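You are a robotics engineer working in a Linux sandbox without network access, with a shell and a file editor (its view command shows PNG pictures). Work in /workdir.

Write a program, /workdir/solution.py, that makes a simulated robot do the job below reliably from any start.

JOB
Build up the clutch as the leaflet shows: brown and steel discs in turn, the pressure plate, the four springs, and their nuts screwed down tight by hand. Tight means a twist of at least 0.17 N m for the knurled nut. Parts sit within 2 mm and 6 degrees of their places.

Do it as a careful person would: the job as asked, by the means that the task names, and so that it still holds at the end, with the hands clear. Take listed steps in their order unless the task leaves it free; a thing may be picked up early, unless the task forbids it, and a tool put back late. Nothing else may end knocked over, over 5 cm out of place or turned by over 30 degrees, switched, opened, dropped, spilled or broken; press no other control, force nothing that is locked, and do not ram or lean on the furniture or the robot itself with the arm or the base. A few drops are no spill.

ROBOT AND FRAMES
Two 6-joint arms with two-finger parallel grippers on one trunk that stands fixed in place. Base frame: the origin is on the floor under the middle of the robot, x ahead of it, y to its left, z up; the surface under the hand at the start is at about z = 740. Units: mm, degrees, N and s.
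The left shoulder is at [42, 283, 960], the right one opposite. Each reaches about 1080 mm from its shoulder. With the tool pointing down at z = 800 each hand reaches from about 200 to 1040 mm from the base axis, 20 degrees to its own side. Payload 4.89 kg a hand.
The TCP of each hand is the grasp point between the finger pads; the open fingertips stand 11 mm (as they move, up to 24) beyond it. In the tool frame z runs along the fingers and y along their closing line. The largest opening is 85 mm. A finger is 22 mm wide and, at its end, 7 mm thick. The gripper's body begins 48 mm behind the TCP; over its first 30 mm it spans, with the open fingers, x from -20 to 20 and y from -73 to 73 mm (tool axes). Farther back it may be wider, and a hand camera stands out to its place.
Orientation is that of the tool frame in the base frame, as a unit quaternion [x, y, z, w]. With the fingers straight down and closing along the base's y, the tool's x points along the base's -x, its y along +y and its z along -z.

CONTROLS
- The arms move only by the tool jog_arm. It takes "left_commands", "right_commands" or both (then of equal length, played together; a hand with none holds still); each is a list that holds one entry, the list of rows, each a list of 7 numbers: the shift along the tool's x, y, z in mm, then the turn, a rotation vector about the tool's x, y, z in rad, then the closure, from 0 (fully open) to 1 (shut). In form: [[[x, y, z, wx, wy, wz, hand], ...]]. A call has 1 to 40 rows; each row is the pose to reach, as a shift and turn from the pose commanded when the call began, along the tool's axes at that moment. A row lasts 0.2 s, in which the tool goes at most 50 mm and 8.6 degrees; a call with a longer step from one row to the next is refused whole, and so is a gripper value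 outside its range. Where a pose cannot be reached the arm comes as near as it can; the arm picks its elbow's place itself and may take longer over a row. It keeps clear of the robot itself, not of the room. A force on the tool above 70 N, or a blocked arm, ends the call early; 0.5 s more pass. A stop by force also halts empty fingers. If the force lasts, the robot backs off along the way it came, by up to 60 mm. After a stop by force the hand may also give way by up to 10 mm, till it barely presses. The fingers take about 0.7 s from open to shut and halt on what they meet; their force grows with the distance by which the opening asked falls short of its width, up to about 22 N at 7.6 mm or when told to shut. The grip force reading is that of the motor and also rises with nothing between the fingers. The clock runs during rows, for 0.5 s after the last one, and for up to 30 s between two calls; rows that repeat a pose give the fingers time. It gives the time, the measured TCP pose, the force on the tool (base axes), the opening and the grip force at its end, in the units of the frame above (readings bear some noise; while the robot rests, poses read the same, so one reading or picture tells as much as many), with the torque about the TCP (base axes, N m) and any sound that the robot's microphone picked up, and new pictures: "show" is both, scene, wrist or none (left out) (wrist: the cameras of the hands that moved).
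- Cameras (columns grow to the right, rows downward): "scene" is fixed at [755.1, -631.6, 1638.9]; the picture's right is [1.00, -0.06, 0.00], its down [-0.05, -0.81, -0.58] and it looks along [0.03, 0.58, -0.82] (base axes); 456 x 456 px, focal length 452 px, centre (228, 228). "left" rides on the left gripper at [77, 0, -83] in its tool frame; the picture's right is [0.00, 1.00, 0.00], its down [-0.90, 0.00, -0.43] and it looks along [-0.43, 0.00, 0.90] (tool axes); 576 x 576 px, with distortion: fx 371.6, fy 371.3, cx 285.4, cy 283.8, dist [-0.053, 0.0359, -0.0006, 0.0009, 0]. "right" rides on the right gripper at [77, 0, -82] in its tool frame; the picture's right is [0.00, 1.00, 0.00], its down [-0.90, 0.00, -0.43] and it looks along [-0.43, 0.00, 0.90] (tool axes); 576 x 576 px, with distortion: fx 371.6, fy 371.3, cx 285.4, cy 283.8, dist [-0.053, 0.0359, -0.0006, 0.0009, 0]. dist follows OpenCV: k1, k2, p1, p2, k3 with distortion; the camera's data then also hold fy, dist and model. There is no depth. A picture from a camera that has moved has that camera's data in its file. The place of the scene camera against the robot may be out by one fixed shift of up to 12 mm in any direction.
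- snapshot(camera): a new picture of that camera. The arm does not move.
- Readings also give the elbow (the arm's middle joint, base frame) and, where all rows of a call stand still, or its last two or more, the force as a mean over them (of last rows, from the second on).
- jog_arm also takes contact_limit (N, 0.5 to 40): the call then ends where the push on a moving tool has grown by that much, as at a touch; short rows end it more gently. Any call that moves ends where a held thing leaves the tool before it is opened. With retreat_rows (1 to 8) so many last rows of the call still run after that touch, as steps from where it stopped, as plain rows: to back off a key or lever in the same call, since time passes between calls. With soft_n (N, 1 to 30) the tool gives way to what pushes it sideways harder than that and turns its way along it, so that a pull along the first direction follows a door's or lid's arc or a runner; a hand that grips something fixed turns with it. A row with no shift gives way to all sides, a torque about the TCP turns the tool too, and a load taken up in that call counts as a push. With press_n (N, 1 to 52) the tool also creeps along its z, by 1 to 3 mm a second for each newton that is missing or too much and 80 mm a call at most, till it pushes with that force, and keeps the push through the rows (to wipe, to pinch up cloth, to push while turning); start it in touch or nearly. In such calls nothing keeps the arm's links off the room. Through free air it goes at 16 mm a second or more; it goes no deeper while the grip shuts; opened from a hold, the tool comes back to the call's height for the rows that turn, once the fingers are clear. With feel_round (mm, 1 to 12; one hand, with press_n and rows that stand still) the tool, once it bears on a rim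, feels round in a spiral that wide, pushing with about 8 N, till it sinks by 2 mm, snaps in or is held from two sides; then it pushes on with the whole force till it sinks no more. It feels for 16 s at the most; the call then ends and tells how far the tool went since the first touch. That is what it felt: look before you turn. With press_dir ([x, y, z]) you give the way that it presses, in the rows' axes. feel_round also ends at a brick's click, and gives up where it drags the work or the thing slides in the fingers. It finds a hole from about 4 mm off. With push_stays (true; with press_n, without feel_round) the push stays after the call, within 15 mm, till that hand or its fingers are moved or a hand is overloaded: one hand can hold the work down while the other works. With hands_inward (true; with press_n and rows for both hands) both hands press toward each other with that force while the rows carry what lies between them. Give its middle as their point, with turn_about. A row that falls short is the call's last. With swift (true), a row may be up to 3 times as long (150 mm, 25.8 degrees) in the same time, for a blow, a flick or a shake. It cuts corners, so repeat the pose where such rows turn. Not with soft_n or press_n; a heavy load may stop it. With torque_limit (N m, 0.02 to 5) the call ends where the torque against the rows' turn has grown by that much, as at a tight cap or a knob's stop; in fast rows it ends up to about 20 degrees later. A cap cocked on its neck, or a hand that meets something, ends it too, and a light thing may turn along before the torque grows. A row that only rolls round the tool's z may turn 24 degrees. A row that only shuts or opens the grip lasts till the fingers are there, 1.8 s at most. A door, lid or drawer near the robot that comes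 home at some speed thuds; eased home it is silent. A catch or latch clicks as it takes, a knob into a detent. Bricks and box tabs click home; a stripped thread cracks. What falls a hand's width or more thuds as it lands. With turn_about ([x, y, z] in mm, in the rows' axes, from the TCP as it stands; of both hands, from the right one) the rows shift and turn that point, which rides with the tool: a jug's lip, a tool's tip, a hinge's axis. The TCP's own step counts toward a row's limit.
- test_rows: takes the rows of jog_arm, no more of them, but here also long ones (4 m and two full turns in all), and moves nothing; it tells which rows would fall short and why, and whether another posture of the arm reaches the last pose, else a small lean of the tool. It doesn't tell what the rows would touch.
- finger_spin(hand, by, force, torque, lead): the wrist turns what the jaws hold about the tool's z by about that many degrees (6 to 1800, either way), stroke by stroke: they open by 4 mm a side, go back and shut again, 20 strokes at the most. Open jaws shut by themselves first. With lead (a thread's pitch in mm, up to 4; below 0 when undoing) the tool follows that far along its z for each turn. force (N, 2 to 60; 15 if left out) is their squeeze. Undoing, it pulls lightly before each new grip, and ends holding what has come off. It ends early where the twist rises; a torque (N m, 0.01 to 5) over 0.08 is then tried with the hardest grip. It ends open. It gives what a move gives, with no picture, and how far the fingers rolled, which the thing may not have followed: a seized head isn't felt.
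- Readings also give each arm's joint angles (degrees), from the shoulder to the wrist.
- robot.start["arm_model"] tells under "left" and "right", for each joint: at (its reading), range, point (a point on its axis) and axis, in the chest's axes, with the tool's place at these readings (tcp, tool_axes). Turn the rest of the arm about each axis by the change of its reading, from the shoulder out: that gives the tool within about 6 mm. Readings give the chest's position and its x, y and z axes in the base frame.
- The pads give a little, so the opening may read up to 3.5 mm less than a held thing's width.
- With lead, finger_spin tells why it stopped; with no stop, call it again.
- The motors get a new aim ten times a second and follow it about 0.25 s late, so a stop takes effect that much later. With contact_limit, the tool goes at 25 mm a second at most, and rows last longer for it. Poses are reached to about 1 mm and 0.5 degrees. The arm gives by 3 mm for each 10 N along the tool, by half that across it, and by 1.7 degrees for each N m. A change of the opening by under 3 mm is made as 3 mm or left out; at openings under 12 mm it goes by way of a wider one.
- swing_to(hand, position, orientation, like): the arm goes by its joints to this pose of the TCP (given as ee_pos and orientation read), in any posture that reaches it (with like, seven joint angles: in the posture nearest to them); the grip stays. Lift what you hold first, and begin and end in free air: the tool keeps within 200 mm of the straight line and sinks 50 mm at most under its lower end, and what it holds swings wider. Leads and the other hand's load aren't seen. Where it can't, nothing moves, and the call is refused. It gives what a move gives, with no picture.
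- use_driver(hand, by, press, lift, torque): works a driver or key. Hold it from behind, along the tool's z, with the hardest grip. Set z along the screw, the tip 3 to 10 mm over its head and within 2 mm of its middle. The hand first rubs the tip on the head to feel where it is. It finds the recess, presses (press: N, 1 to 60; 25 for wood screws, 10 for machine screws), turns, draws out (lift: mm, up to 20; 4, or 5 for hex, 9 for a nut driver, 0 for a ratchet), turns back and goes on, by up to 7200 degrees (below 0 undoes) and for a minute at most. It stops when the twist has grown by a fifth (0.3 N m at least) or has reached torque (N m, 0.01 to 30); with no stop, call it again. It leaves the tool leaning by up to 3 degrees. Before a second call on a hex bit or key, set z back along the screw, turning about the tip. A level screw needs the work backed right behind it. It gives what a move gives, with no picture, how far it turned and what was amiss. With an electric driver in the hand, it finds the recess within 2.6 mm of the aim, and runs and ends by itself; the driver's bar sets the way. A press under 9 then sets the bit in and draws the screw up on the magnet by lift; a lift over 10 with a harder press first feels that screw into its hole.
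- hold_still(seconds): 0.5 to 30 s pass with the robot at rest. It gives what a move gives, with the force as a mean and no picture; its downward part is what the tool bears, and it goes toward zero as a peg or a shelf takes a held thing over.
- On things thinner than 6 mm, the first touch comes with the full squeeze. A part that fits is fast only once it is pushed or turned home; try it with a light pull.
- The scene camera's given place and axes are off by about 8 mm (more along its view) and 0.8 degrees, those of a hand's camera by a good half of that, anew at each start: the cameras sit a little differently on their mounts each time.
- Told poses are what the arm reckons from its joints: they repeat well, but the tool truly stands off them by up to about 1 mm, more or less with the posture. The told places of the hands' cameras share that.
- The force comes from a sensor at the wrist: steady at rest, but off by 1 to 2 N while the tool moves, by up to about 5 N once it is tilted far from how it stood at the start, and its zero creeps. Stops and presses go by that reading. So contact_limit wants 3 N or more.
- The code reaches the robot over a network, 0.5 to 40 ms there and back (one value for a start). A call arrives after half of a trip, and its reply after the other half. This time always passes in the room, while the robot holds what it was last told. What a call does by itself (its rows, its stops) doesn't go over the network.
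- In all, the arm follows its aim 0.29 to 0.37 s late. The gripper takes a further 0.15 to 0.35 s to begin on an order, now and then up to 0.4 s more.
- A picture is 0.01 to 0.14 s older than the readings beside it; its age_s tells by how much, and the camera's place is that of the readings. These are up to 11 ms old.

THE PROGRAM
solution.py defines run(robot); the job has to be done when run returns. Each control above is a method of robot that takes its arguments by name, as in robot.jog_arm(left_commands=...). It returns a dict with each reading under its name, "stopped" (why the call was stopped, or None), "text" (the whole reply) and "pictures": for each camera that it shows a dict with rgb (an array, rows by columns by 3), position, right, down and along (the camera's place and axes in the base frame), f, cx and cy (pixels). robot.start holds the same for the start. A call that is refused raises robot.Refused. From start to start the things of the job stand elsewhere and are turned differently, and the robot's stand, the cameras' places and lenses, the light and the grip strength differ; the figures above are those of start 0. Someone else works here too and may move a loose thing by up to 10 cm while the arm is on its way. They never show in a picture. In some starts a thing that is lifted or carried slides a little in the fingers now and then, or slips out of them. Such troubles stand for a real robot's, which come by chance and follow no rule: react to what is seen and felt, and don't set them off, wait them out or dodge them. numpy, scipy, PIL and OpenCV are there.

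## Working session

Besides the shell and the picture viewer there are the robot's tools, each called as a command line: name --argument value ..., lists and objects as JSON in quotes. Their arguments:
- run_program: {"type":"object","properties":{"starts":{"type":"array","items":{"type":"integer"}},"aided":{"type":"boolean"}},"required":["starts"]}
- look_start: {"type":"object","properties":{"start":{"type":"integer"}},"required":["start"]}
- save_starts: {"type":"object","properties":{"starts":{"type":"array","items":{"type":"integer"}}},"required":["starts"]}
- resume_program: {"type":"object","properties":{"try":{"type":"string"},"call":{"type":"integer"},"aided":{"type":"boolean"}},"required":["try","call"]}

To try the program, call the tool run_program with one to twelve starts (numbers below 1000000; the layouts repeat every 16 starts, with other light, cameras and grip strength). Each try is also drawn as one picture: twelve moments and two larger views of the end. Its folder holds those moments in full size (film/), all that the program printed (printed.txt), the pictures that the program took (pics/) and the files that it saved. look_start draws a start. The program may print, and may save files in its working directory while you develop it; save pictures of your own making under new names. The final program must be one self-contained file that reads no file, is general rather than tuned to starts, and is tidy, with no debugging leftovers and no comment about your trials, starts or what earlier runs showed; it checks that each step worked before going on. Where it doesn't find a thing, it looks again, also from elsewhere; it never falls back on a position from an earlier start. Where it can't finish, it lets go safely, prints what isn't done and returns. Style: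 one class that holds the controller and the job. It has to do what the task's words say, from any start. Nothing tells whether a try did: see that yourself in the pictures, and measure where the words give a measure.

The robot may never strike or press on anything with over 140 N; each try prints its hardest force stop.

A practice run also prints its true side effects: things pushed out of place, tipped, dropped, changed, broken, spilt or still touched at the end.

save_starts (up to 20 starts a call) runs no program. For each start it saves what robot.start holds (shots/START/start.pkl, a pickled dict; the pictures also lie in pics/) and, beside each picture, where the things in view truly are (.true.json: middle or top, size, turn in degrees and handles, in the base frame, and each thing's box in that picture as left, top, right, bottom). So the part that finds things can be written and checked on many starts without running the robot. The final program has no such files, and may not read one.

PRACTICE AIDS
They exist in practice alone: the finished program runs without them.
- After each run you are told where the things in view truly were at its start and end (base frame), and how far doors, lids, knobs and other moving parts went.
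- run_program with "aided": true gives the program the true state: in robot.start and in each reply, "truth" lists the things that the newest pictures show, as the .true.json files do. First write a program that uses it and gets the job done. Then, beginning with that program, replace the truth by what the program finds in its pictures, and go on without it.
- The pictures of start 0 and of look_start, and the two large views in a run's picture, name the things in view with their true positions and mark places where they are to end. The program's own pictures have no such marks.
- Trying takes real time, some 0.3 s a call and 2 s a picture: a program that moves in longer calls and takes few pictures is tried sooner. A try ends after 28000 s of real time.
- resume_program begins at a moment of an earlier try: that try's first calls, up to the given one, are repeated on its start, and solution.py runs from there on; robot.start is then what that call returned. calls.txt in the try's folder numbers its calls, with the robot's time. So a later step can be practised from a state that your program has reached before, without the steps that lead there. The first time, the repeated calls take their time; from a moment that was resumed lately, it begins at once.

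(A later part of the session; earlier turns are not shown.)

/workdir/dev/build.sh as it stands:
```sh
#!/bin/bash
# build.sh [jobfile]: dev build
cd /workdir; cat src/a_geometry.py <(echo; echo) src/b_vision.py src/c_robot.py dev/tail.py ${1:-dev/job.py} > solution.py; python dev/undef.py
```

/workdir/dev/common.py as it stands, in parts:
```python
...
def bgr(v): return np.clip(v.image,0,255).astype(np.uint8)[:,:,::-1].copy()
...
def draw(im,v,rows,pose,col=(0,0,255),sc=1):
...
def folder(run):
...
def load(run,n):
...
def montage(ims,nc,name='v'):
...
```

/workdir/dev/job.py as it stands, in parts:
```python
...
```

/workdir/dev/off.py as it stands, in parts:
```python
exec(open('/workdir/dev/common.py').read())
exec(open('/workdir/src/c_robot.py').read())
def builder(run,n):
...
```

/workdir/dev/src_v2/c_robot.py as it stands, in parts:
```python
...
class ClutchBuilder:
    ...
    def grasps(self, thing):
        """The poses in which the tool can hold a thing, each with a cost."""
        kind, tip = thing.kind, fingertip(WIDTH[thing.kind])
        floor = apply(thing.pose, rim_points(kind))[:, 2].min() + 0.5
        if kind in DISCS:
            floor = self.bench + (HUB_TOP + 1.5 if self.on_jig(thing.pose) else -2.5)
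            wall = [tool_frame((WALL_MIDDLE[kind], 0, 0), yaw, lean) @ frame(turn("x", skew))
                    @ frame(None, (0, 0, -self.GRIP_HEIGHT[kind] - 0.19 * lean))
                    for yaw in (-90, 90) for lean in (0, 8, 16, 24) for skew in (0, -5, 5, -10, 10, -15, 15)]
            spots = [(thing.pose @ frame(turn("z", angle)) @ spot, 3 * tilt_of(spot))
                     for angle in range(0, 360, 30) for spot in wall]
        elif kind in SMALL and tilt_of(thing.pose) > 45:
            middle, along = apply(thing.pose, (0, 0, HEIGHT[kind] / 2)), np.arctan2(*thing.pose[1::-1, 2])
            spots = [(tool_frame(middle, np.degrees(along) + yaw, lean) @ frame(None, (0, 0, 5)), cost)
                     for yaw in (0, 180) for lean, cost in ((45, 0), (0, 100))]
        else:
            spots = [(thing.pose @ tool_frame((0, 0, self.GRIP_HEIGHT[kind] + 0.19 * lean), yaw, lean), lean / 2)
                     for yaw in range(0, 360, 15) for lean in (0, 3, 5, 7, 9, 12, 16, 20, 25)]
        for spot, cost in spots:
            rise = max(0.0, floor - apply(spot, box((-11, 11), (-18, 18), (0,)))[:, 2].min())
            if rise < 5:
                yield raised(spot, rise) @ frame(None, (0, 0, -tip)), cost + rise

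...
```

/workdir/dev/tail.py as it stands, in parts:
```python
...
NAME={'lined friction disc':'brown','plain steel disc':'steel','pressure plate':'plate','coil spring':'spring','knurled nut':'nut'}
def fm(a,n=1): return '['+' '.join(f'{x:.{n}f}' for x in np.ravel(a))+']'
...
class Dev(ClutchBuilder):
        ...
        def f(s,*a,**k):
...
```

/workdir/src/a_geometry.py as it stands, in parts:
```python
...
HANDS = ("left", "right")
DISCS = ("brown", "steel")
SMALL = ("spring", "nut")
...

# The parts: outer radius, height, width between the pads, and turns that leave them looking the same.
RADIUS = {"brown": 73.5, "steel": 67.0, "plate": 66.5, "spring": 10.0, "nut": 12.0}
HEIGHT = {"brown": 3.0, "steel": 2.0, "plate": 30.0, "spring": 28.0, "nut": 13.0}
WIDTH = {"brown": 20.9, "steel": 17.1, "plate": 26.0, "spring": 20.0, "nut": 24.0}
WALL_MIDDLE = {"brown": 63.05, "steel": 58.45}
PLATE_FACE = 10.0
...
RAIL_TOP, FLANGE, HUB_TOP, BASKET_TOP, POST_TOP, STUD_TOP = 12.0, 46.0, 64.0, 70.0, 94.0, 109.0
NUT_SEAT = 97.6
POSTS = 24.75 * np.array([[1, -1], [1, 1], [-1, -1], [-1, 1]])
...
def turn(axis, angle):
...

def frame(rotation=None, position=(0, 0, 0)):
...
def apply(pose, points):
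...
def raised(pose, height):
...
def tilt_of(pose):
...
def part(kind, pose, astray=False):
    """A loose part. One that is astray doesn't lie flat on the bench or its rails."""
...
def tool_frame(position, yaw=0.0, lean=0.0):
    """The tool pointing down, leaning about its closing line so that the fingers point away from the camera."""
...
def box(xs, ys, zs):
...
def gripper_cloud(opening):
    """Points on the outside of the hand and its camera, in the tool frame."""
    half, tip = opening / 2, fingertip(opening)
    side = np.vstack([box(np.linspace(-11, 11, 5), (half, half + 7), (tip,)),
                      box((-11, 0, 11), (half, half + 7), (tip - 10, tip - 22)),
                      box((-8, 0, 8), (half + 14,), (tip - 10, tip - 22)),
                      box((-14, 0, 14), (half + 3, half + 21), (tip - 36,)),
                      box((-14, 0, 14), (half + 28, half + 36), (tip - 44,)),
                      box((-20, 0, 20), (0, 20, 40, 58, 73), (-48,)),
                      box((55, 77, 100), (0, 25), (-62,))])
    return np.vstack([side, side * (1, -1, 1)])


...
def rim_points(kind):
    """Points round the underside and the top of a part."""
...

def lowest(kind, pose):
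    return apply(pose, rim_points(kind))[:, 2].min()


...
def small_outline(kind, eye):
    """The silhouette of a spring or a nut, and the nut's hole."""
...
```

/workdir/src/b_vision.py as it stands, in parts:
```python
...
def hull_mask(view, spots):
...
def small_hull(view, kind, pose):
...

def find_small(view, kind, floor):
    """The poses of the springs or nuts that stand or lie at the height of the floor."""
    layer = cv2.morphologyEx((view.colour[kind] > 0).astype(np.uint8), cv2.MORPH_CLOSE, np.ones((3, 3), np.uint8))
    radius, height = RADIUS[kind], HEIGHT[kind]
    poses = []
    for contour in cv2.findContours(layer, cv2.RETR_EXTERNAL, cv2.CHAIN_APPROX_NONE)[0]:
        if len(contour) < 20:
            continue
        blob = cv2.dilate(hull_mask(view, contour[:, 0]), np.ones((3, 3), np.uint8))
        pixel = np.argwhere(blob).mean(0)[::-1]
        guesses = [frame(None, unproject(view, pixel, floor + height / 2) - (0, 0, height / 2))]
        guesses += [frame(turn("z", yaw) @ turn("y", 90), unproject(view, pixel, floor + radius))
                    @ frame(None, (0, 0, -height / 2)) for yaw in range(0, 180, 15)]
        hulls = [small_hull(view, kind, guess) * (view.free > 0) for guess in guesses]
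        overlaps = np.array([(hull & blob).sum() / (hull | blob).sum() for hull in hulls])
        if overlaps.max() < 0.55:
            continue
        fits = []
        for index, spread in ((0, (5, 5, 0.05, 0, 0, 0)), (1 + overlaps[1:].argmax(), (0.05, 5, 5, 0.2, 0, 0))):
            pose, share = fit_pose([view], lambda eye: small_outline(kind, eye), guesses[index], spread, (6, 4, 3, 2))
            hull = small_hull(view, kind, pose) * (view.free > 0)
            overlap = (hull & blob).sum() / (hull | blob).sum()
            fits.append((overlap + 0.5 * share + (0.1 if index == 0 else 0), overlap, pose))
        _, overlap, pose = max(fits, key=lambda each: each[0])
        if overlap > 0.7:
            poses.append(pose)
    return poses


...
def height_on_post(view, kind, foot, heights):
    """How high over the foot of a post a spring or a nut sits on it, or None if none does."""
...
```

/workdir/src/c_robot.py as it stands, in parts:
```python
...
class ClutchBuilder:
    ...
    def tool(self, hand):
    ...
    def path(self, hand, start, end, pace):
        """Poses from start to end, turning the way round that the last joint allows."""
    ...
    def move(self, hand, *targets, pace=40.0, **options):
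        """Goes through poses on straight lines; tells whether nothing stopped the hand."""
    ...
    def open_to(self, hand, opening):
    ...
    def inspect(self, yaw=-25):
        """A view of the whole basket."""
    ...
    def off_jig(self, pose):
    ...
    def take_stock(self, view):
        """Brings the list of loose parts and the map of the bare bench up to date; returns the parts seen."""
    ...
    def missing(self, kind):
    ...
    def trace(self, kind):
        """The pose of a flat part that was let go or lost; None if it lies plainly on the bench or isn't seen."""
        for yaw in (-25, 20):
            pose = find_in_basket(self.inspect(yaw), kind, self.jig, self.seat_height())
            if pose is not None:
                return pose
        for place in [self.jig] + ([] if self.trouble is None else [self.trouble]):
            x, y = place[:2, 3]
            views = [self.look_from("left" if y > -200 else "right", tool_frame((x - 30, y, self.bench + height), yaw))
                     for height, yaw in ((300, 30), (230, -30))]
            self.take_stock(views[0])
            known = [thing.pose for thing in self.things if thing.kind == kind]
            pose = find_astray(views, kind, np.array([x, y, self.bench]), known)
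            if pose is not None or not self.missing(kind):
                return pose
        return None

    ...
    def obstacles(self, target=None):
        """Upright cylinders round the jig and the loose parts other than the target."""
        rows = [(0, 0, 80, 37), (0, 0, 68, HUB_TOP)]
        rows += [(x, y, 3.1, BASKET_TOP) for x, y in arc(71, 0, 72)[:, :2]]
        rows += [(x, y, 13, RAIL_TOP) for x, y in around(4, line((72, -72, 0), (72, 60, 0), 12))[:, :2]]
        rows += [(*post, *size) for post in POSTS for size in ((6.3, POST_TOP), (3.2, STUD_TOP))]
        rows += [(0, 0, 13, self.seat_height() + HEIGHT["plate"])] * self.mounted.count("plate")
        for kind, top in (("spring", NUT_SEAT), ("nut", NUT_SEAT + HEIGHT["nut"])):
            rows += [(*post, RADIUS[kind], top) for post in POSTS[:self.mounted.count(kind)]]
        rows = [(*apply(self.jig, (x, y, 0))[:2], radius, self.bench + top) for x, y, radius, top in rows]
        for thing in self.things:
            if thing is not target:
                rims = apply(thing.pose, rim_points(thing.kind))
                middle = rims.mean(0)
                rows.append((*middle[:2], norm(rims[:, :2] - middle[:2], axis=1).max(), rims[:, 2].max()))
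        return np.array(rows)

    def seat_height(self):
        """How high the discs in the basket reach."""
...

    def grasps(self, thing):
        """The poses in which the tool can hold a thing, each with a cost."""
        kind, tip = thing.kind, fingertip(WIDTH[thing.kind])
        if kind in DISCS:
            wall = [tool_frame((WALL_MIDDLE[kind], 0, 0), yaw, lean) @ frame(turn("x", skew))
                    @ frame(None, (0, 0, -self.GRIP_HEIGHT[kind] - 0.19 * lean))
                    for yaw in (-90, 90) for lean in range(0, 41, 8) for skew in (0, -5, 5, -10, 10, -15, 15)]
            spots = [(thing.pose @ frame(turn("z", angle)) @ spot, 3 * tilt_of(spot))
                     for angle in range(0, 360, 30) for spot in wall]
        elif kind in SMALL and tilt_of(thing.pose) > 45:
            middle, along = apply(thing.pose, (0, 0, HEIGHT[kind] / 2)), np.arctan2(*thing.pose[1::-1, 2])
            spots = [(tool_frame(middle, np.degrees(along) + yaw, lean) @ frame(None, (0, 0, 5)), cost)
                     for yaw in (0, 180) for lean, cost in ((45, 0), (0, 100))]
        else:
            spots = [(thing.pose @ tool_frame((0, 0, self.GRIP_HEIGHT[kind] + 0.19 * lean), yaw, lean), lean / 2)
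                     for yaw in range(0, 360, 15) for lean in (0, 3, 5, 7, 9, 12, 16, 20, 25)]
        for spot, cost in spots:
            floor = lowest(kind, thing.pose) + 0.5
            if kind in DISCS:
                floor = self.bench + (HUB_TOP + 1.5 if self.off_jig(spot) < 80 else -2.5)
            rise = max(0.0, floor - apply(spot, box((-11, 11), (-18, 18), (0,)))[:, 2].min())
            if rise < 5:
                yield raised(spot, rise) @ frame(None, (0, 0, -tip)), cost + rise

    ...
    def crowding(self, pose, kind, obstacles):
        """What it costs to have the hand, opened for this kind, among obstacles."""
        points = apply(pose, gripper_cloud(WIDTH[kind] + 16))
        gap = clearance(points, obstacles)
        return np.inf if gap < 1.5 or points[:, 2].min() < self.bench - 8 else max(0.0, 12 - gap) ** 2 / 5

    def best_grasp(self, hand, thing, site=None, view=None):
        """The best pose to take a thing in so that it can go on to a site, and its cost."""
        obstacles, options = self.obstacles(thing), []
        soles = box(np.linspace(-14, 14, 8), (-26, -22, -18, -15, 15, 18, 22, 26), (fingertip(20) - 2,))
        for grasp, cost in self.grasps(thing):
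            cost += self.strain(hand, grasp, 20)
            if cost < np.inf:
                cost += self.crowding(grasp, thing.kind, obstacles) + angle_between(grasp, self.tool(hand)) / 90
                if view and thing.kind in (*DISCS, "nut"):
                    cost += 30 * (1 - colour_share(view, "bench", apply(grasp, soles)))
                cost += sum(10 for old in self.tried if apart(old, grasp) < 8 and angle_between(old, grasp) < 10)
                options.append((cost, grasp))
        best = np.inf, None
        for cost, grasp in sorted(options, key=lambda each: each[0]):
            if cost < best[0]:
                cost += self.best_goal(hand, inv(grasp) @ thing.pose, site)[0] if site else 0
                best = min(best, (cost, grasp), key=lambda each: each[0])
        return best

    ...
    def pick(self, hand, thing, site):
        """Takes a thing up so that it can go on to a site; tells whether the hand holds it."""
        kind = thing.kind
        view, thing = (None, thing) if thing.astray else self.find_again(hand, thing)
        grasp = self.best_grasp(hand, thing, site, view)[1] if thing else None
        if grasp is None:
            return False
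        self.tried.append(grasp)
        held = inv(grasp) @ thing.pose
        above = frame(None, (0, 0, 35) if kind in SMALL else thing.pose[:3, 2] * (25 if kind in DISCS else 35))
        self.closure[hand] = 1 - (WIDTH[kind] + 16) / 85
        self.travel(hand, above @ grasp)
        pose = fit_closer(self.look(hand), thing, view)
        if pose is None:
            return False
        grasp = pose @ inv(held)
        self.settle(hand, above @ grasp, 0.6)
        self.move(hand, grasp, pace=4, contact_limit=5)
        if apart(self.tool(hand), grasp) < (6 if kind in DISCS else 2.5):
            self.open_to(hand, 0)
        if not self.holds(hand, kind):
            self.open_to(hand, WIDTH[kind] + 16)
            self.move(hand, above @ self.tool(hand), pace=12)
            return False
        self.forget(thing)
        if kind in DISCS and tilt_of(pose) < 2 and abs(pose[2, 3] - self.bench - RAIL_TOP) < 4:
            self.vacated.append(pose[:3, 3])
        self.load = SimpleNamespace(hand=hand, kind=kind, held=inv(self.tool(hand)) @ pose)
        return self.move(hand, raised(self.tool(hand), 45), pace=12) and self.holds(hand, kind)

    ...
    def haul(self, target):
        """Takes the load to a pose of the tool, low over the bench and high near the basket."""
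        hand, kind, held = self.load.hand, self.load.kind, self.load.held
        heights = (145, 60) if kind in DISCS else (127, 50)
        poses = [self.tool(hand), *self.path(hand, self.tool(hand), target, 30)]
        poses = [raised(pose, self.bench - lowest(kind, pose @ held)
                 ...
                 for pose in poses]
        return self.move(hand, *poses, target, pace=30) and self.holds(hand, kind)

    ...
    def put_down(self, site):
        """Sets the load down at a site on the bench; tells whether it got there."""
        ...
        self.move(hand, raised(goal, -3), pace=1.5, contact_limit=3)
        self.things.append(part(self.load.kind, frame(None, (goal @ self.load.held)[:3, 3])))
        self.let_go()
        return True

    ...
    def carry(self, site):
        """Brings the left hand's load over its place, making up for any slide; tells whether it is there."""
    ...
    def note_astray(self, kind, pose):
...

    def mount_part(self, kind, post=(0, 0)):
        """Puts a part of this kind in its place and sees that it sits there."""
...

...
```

View /workdir/runs/018_start7/film/09_930s.png

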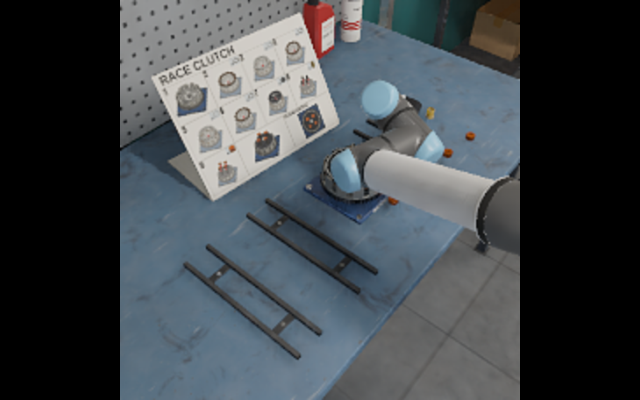

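```bash
cd /workdir; python - <<'E'
def sub(s,a,b,n=1):
    assert s.count(a)==n,(s.count(a),a)
    return s.replace(a,b)
p='src/a_geometry.py'; s=open(p).read()
s=sub(s,'''                      box((55, 77, 100), (0, 25), (-62,))])''','''                      box((-42, 42), (0, 30), (-90, -140, -200)),
                      box((55, 77, 100), (0, 25), (-68,)), box((110,), (0, 25), (-85, -105))])''')
s=sub(s,'''WALL_MIDDLE = {''','''GAPE = {"brown": 37.0, "steel": 33.0, "plate": 42.0, "spring": 30.0, "nut": 34.0}
WALL_MIDDLE = {''')
s=sub(s,'''# The parts: outer radius, height, width between the pads, and turns that leave them looking the same.''','''# The parts: outer radius, height, width between the pads, and the opening with which the hand comes for them.''')
open(p,'w').write(s)

p='src/b_vision.py'; s=open(p).read()
s=sub(s,'''        blob = cv2.dilate(hull_mask(view, contour[:, 0]), np.ones((3, 3), np.uint8))
        pixel = np.argwhere(blob).mean(0)[::-1]
''','''        blob = cv2.dilate(hull_mask(view, contour[:, 0]), np.ones((3, 3), np.uint8)) * (view.free > 0)
        pixel = np.argwhere(blob).mean(0)[::-1]
''')
s=sub(s,'''def find_small(view, kind, floor):''','''def without(view, things):
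    """The view with what these springs or nuts cover marked as unseen."""
    free = view.free.copy()
    for thing in things:
        free[cv2.dilate(small_hull(view, thing.kind, thing.pose), np.ones((5, 5), np.uint8)) > 0] = 0
    return SimpleNamespace(**{**vars(view), "free": free, "colour": {key: layer * free for key, layer in view.colour.items()}})


def find_small(view, kind, floor):''')
open(p,'w').write(s)

p='src/c_robot.py'; s=open(p).read()
s=sub(s,'''        for kind, top in (("spring", NUT_SEAT), ("nut", NUT_SEAT + HEIGHT["nut"])):
            rows += [(*post, RADIUS[kind], top) for post in POSTS[:self.mounted.count(kind)]]
''','')
s=sub(s,'''        for thing in self.things:
            if thing is not target:''','''        for thing in self.things + self.on_posts():
            if thing is not target:''')
s=sub(s,'''    def grasps(self, thing):''','''    def on_posts(self):
        """The springs and nuts that are in their places."""
        return [part(kind, self.jig @ frame(None, (*post, height)))
                for kind, height in (("spring", NUT_SEAT - HEIGHT["spring"]), ("nut", NUT_SEAT))
                for post in POSTS[:self.mounted.count(kind)]]

    def grasps(self, thing):''')
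s=sub(s,'''            middle, along = apply(thing.pose, (0, 0, HEIGHT[kind] / 2)), np.arctan2(*thing.pose[1::-1, 2])
            spots = [(tool_frame(middle, np.degrees(along) + yaw, lean) @ frame(None, (0, 0, 5)), cost)
                     for yaw in (0, 180) for lean, cost in ((45, 0), (0, 100))]
        else:
            spots = [(thing.pose @ tool_frame((0, 0, self.GRIP_HEIGHT[kind] + 0.19 * lean), yaw, lean), lean / 2)
                     for yaw in range(0, 360, 15) for lean in (0, 3, 5, 7, 9, 12, 16, 20, 25)]
''','''            middle, along = middle_of(kind, thing.pose), np.degrees(np.arctan2(*thing.pose[1::-1, 2]))
            spots = [(frame(turn("z", along + yaw), middle) @ tool_frame((-np.sign(lean) * shift, 0, 0), 0, lean)
                      @ frame(None, (0, 0, 5)), cost + shift)
                     for yaw in (0, 180) for lean, cost in ((-45, 0), (45, 25), (-20, 100), (20, 100), (3, 100))
                     for shift in np.linspace(0, HEIGHT[kind] / 2 + 3, 4)]
        else:
            shifts = box((0, -7, 7), (0,), (0, HEIGHT[kind] - self.GRIP_HEIGHT[kind] - 6.5))
            spots = [(thing.pose @ frame(turn("z", yaw), (0, 0, self.GRIP_HEIGHT[kind] + 0.19 * lean))
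                      @ tool_frame(shift, 0, lean), lean / 2 + 2 * norm(shift))
                     for yaw in range(0, 360, 15) for lean in (0, 3, 5, 7, 9, 12, 16, 20, 25)
                     for shift in (shifts if thing.astray and kind in SMALL else shifts[:1])]
''')
s=sub(s,"gripper_cloud(WIDTH[kind] + 16)","gripper_cloud(GAPE[kind])")
s=sub(s,"1 - (WIDTH[kind] + 16) / 85","1 - GAPE[kind] / 85")
s=sub(s,"self.open_to(hand, WIDTH[kind] + 16)","self.open_to(hand, GAPE[kind])")
s=sub(s,'''                if view and thing.kind in (*DISCS, "nut"):
''','''                if view and apply(grasp, soles)[:, 2].min() < self.bench + RAIL_TOP + 1:
''')
s=sub(s,"(6 if kind in DISCS else 2.5)","(6 if kind in DISCS or tilt_of(pose) > 45 else 2.5)")
a=s.index('        hand, kind, held = self.load.hand, self.load.kind, self.load.held\n        heights'); b=s.index('        return self.move(hand, *poses, target, pace=30)')
s=s[:a]+'''        hand, kind, poses = self.load.hand, self.load.kind, []
        body = np.vstack([gripper_cloud(WIDTH[kind]), apply(self.load.held, rim_points(kind))])
        for pose in (self.tool(hand), *self.path(hand, self.tool(hand), target, 30)):
            points = apply(pose, body)
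            heights = np.interp(norm(points[:, :2] - self.jig[:2, 3], axis=1), (85, 130),
                                (140, 55) if kind in DISCS else (125, 48))
            poses.append(raised(pose, (self.bench + heights - points[:, 2]).max()))
'''+s[b:]
s=sub(s,'''        self.things.append(part(self.load.kind, frame(None, (goal @ self.load.held)[:3, 3])))
''','''        place = middle_of(self.load.kind, goal @ self.load.held)
        self.things.append(part(self.load.kind, frame(None, place - (0, 0, HEIGHT[self.load.kind] / 2))))
''')
s=sub(s,'''            if cost < np.inf:
                return self.pick("left", thing, site) and self.carry(site)''','''            if cost < np.inf and not (thing.astray and kind == "nut"):
                return self.pick("left", thing, site) and self.carry(site)''')
a=s.index('        for yaw in (-25, 20):\n            view = self.inspect(yaw)\n            height = height_on_post'); b=s.index('    def mount_part')
s=s[:a]+'''        for yaw in (-25, 20, -115, 110):
            view = self.inspect(yaw)
            height = height_on_post(view, kind, foot, (face, 82, POST_TOP) if kind == "spring" else (NUT_SEAT, 104))
            if height is not None and height < (face + 4 if kind == "spring" else STUD_TOP - 2):
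                return True
            strays = [raised(foot, height)] if height is not None else [
                pose for pose in find_small(without(view, self.on_posts()), kind, self.bench + face)
                if self.off_jig(pose) < 75
                and norm(apply(inv(self.jig), middle_of(kind, pose))[:2] - POSTS, axis=1).min() > 11]
            if strays:
                self.note_astray(kind, strays[0])
            self.take_stock(view)
            if strays or yaw > 0 and not self.missing(kind):
                break
        return False

'''+s[b:]
open(p,'w').write(s)
p='src/a_geometry.py'; s=open(p).read()
s=sub(s,'''def lowest(kind, pose):
    return apply(pose, rim_points(kind))[:, 2].min()
''','''def middle_of(kind, pose):
    return apply(pose, (0, 0, HEIGHT[kind] / 2))
''')
open(p,'w').write(s)
p='src/c_robot.py'; s=open(p).read()
s=sub(s,"floor = lowest(kind, thing.pose) + 0.5","floor = apply(thing.pose, rim_points(kind))[:, 2].min() + 0.5")
open(p,'w').write(s)
E
cat > dev/t_stray.py <<'E'
exec(open('/workdir/dev/off.py').read())
import os
def state(run,n):
    ks=[int(f[-7:-4]) for f in glob.glob(folder(run)+'/state_*.pkl')]; return builder(run,max(k for k in ks if k<=n))
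ims=[]
for run,ns,kind in [('18_6',(299,),'spring'),('18_12',(314,392,394),'spring'),('18_10',(570,631),'nut'),('18_9',(402,404),'spring'),('18_4',(373,375),'spring'),('18_13',(476,),'spring'),('18_10',(306,),'spring')]:
    b=state(run,ns[0]); face=b.seat_height()+10.7; seat=b.mounted[:]
    for n in ns:
        if n!=ns[0]: b=state(run,n)
        v=load(run,n); b.reading=dict(b.robot.start)
        ps=[p for p in find_small(without(v,b.on_posts()),kind,b.bench+face) if b.off_jig(p)<75]
        tr=[fm(np.array(t['centre'])-b.jig[:3,3],0)+f"t{t['tilt']}" for t in v.T if NAME[t['name']]==kind and norm(np.array(t['centre'][:2])-b.jig[:2,3])<75 and norm(apply(inv(b.jig),t['centre'])[:2]-POSTS,axis=1).min()>5]
        out=[]; im=bgr(v)
        for p in ps:
            th=part(kind,p,True); b.things=[t for t in b.things if not t.astray]+[th]; t0=time.time()
            c=[b.best_grasp(h,th) for h in HANDS]; g=min(c,key=lambda e:e[0])[1]
            out.append(fm(middle_of(kind,p)-b.jig[:3,3])+f't{tilt_of(p):.0f} cost {fm([x[0] for x in c],0)}'+('' if g is None else f' tool tilt {tilt_of(g):.0f} tip {fm(apply(g,(0,0,24))-b.jig[:3,3],0)}')+f' {time.time()-t0:.1f}s')
            draw(im,v,small_outline(kind,apply(inv(p),v.camera[:3,3])),p)
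        print(run,n,'true',*tr,'|',*out); ims.append(im[130:450,130:450])
montage(ims,4)
E
python dev/t_stray.py
```

```text
18_6 299 true [31 5 79]t90 | [32.1 5.1 80.0]t90 cost [141 inf] tool tilt 3 tip [48 8 76] 0.1s
18_12 314 true [8 34 80]t90 | [7.8 33.1 80.0]t90 cost [29 inf] tool tilt 45 tip [7 41 79] 0.1s
18_12 392 true [5 33 80]t90 | [4.6 33.2 80.0]t90 cost [33 inf] tool tilt 45 tip [5 47 79] 0.1s
18_12 394 true [5 33 80]t90 | [4.4 32.5 80.0]t90 cost [35 inf] tool tilt 45 tip [4 46 79] 0.1s
18_10 570 true [3 21 82]t90 |
18_10 631 true [3 21 82]t90 | [1.1 21.0 82.0]t90 cost [inf inf] 0.1s
18_9 402 true [-2 -34 85]t0 |
18_9 404 true [-2 -34 85]t0 | [-2.1 -34.2 84.0]t0 cost [26 34] tool tilt 0 tip [-2 -34 92] 2.5s
18_4 373 true [2 -24 84]t0 |
18_4 375 true [2 -24 84]t0 | [1.5 -24.5 84.0]t0 cost [25 38] tool tilt 0 tip [2 -25 92] 2.3s
18_13 476 true [30 7 80]t90 | [30.6 6.5 80.0]t90 cost [inf inf] 0.1s
18_10 306 true [8 -53 80]t90 | [7.5 -53.4 80.0]t90 cost [26 27] tool tilt 45 tip [9 -51 79] 0.1s
```

View /workdir/view/v.png

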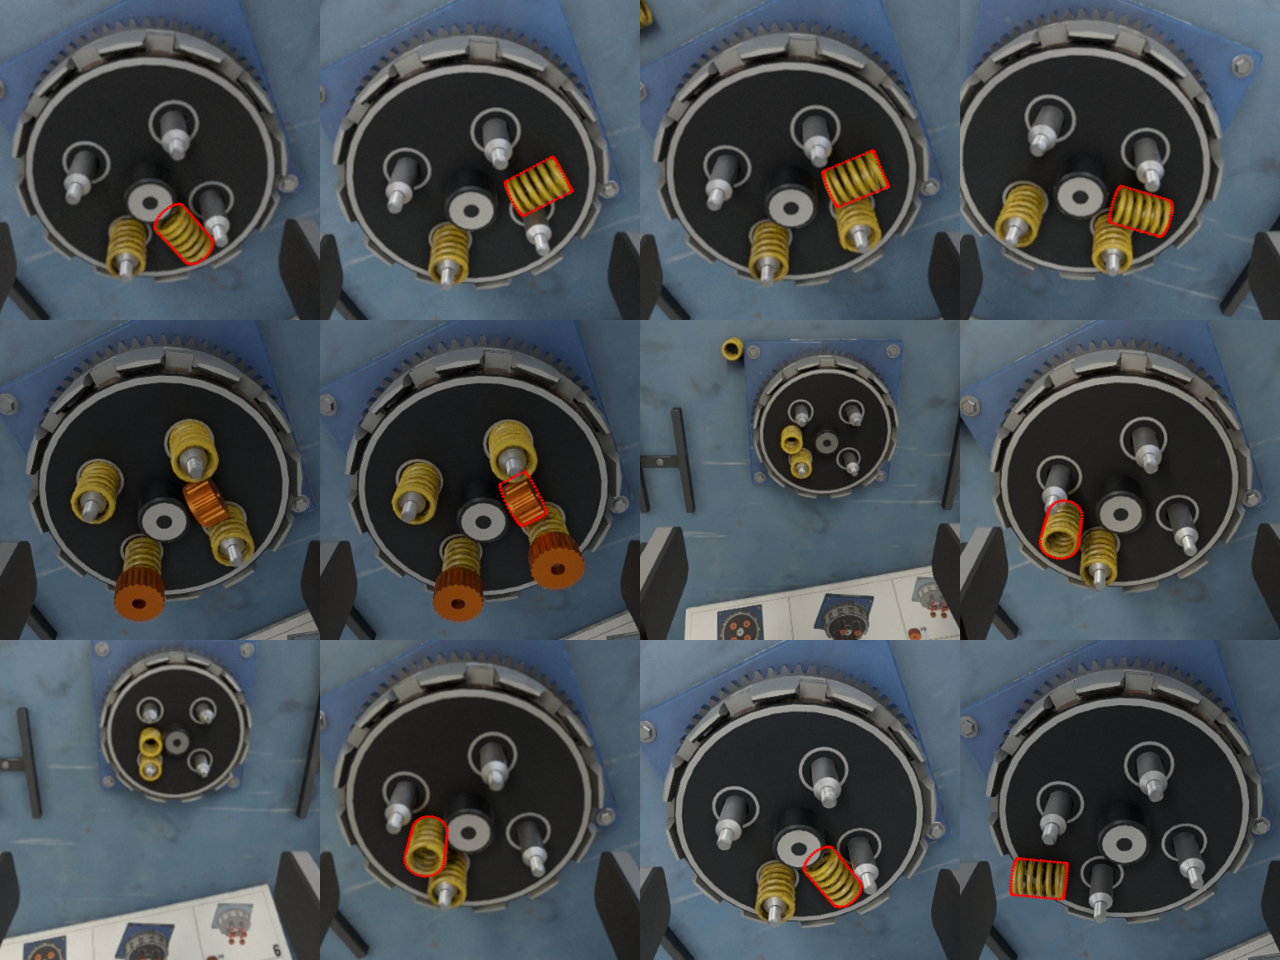

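```bash
cd /workdir; echo "def job(b): b.build()" > dev/job.py; dev/build.sh; df -h /workdir | tail -1; du -sh runs
```

```text
/dev/vda        252G  5.8G   76G   8% /
4.4G	runs
```

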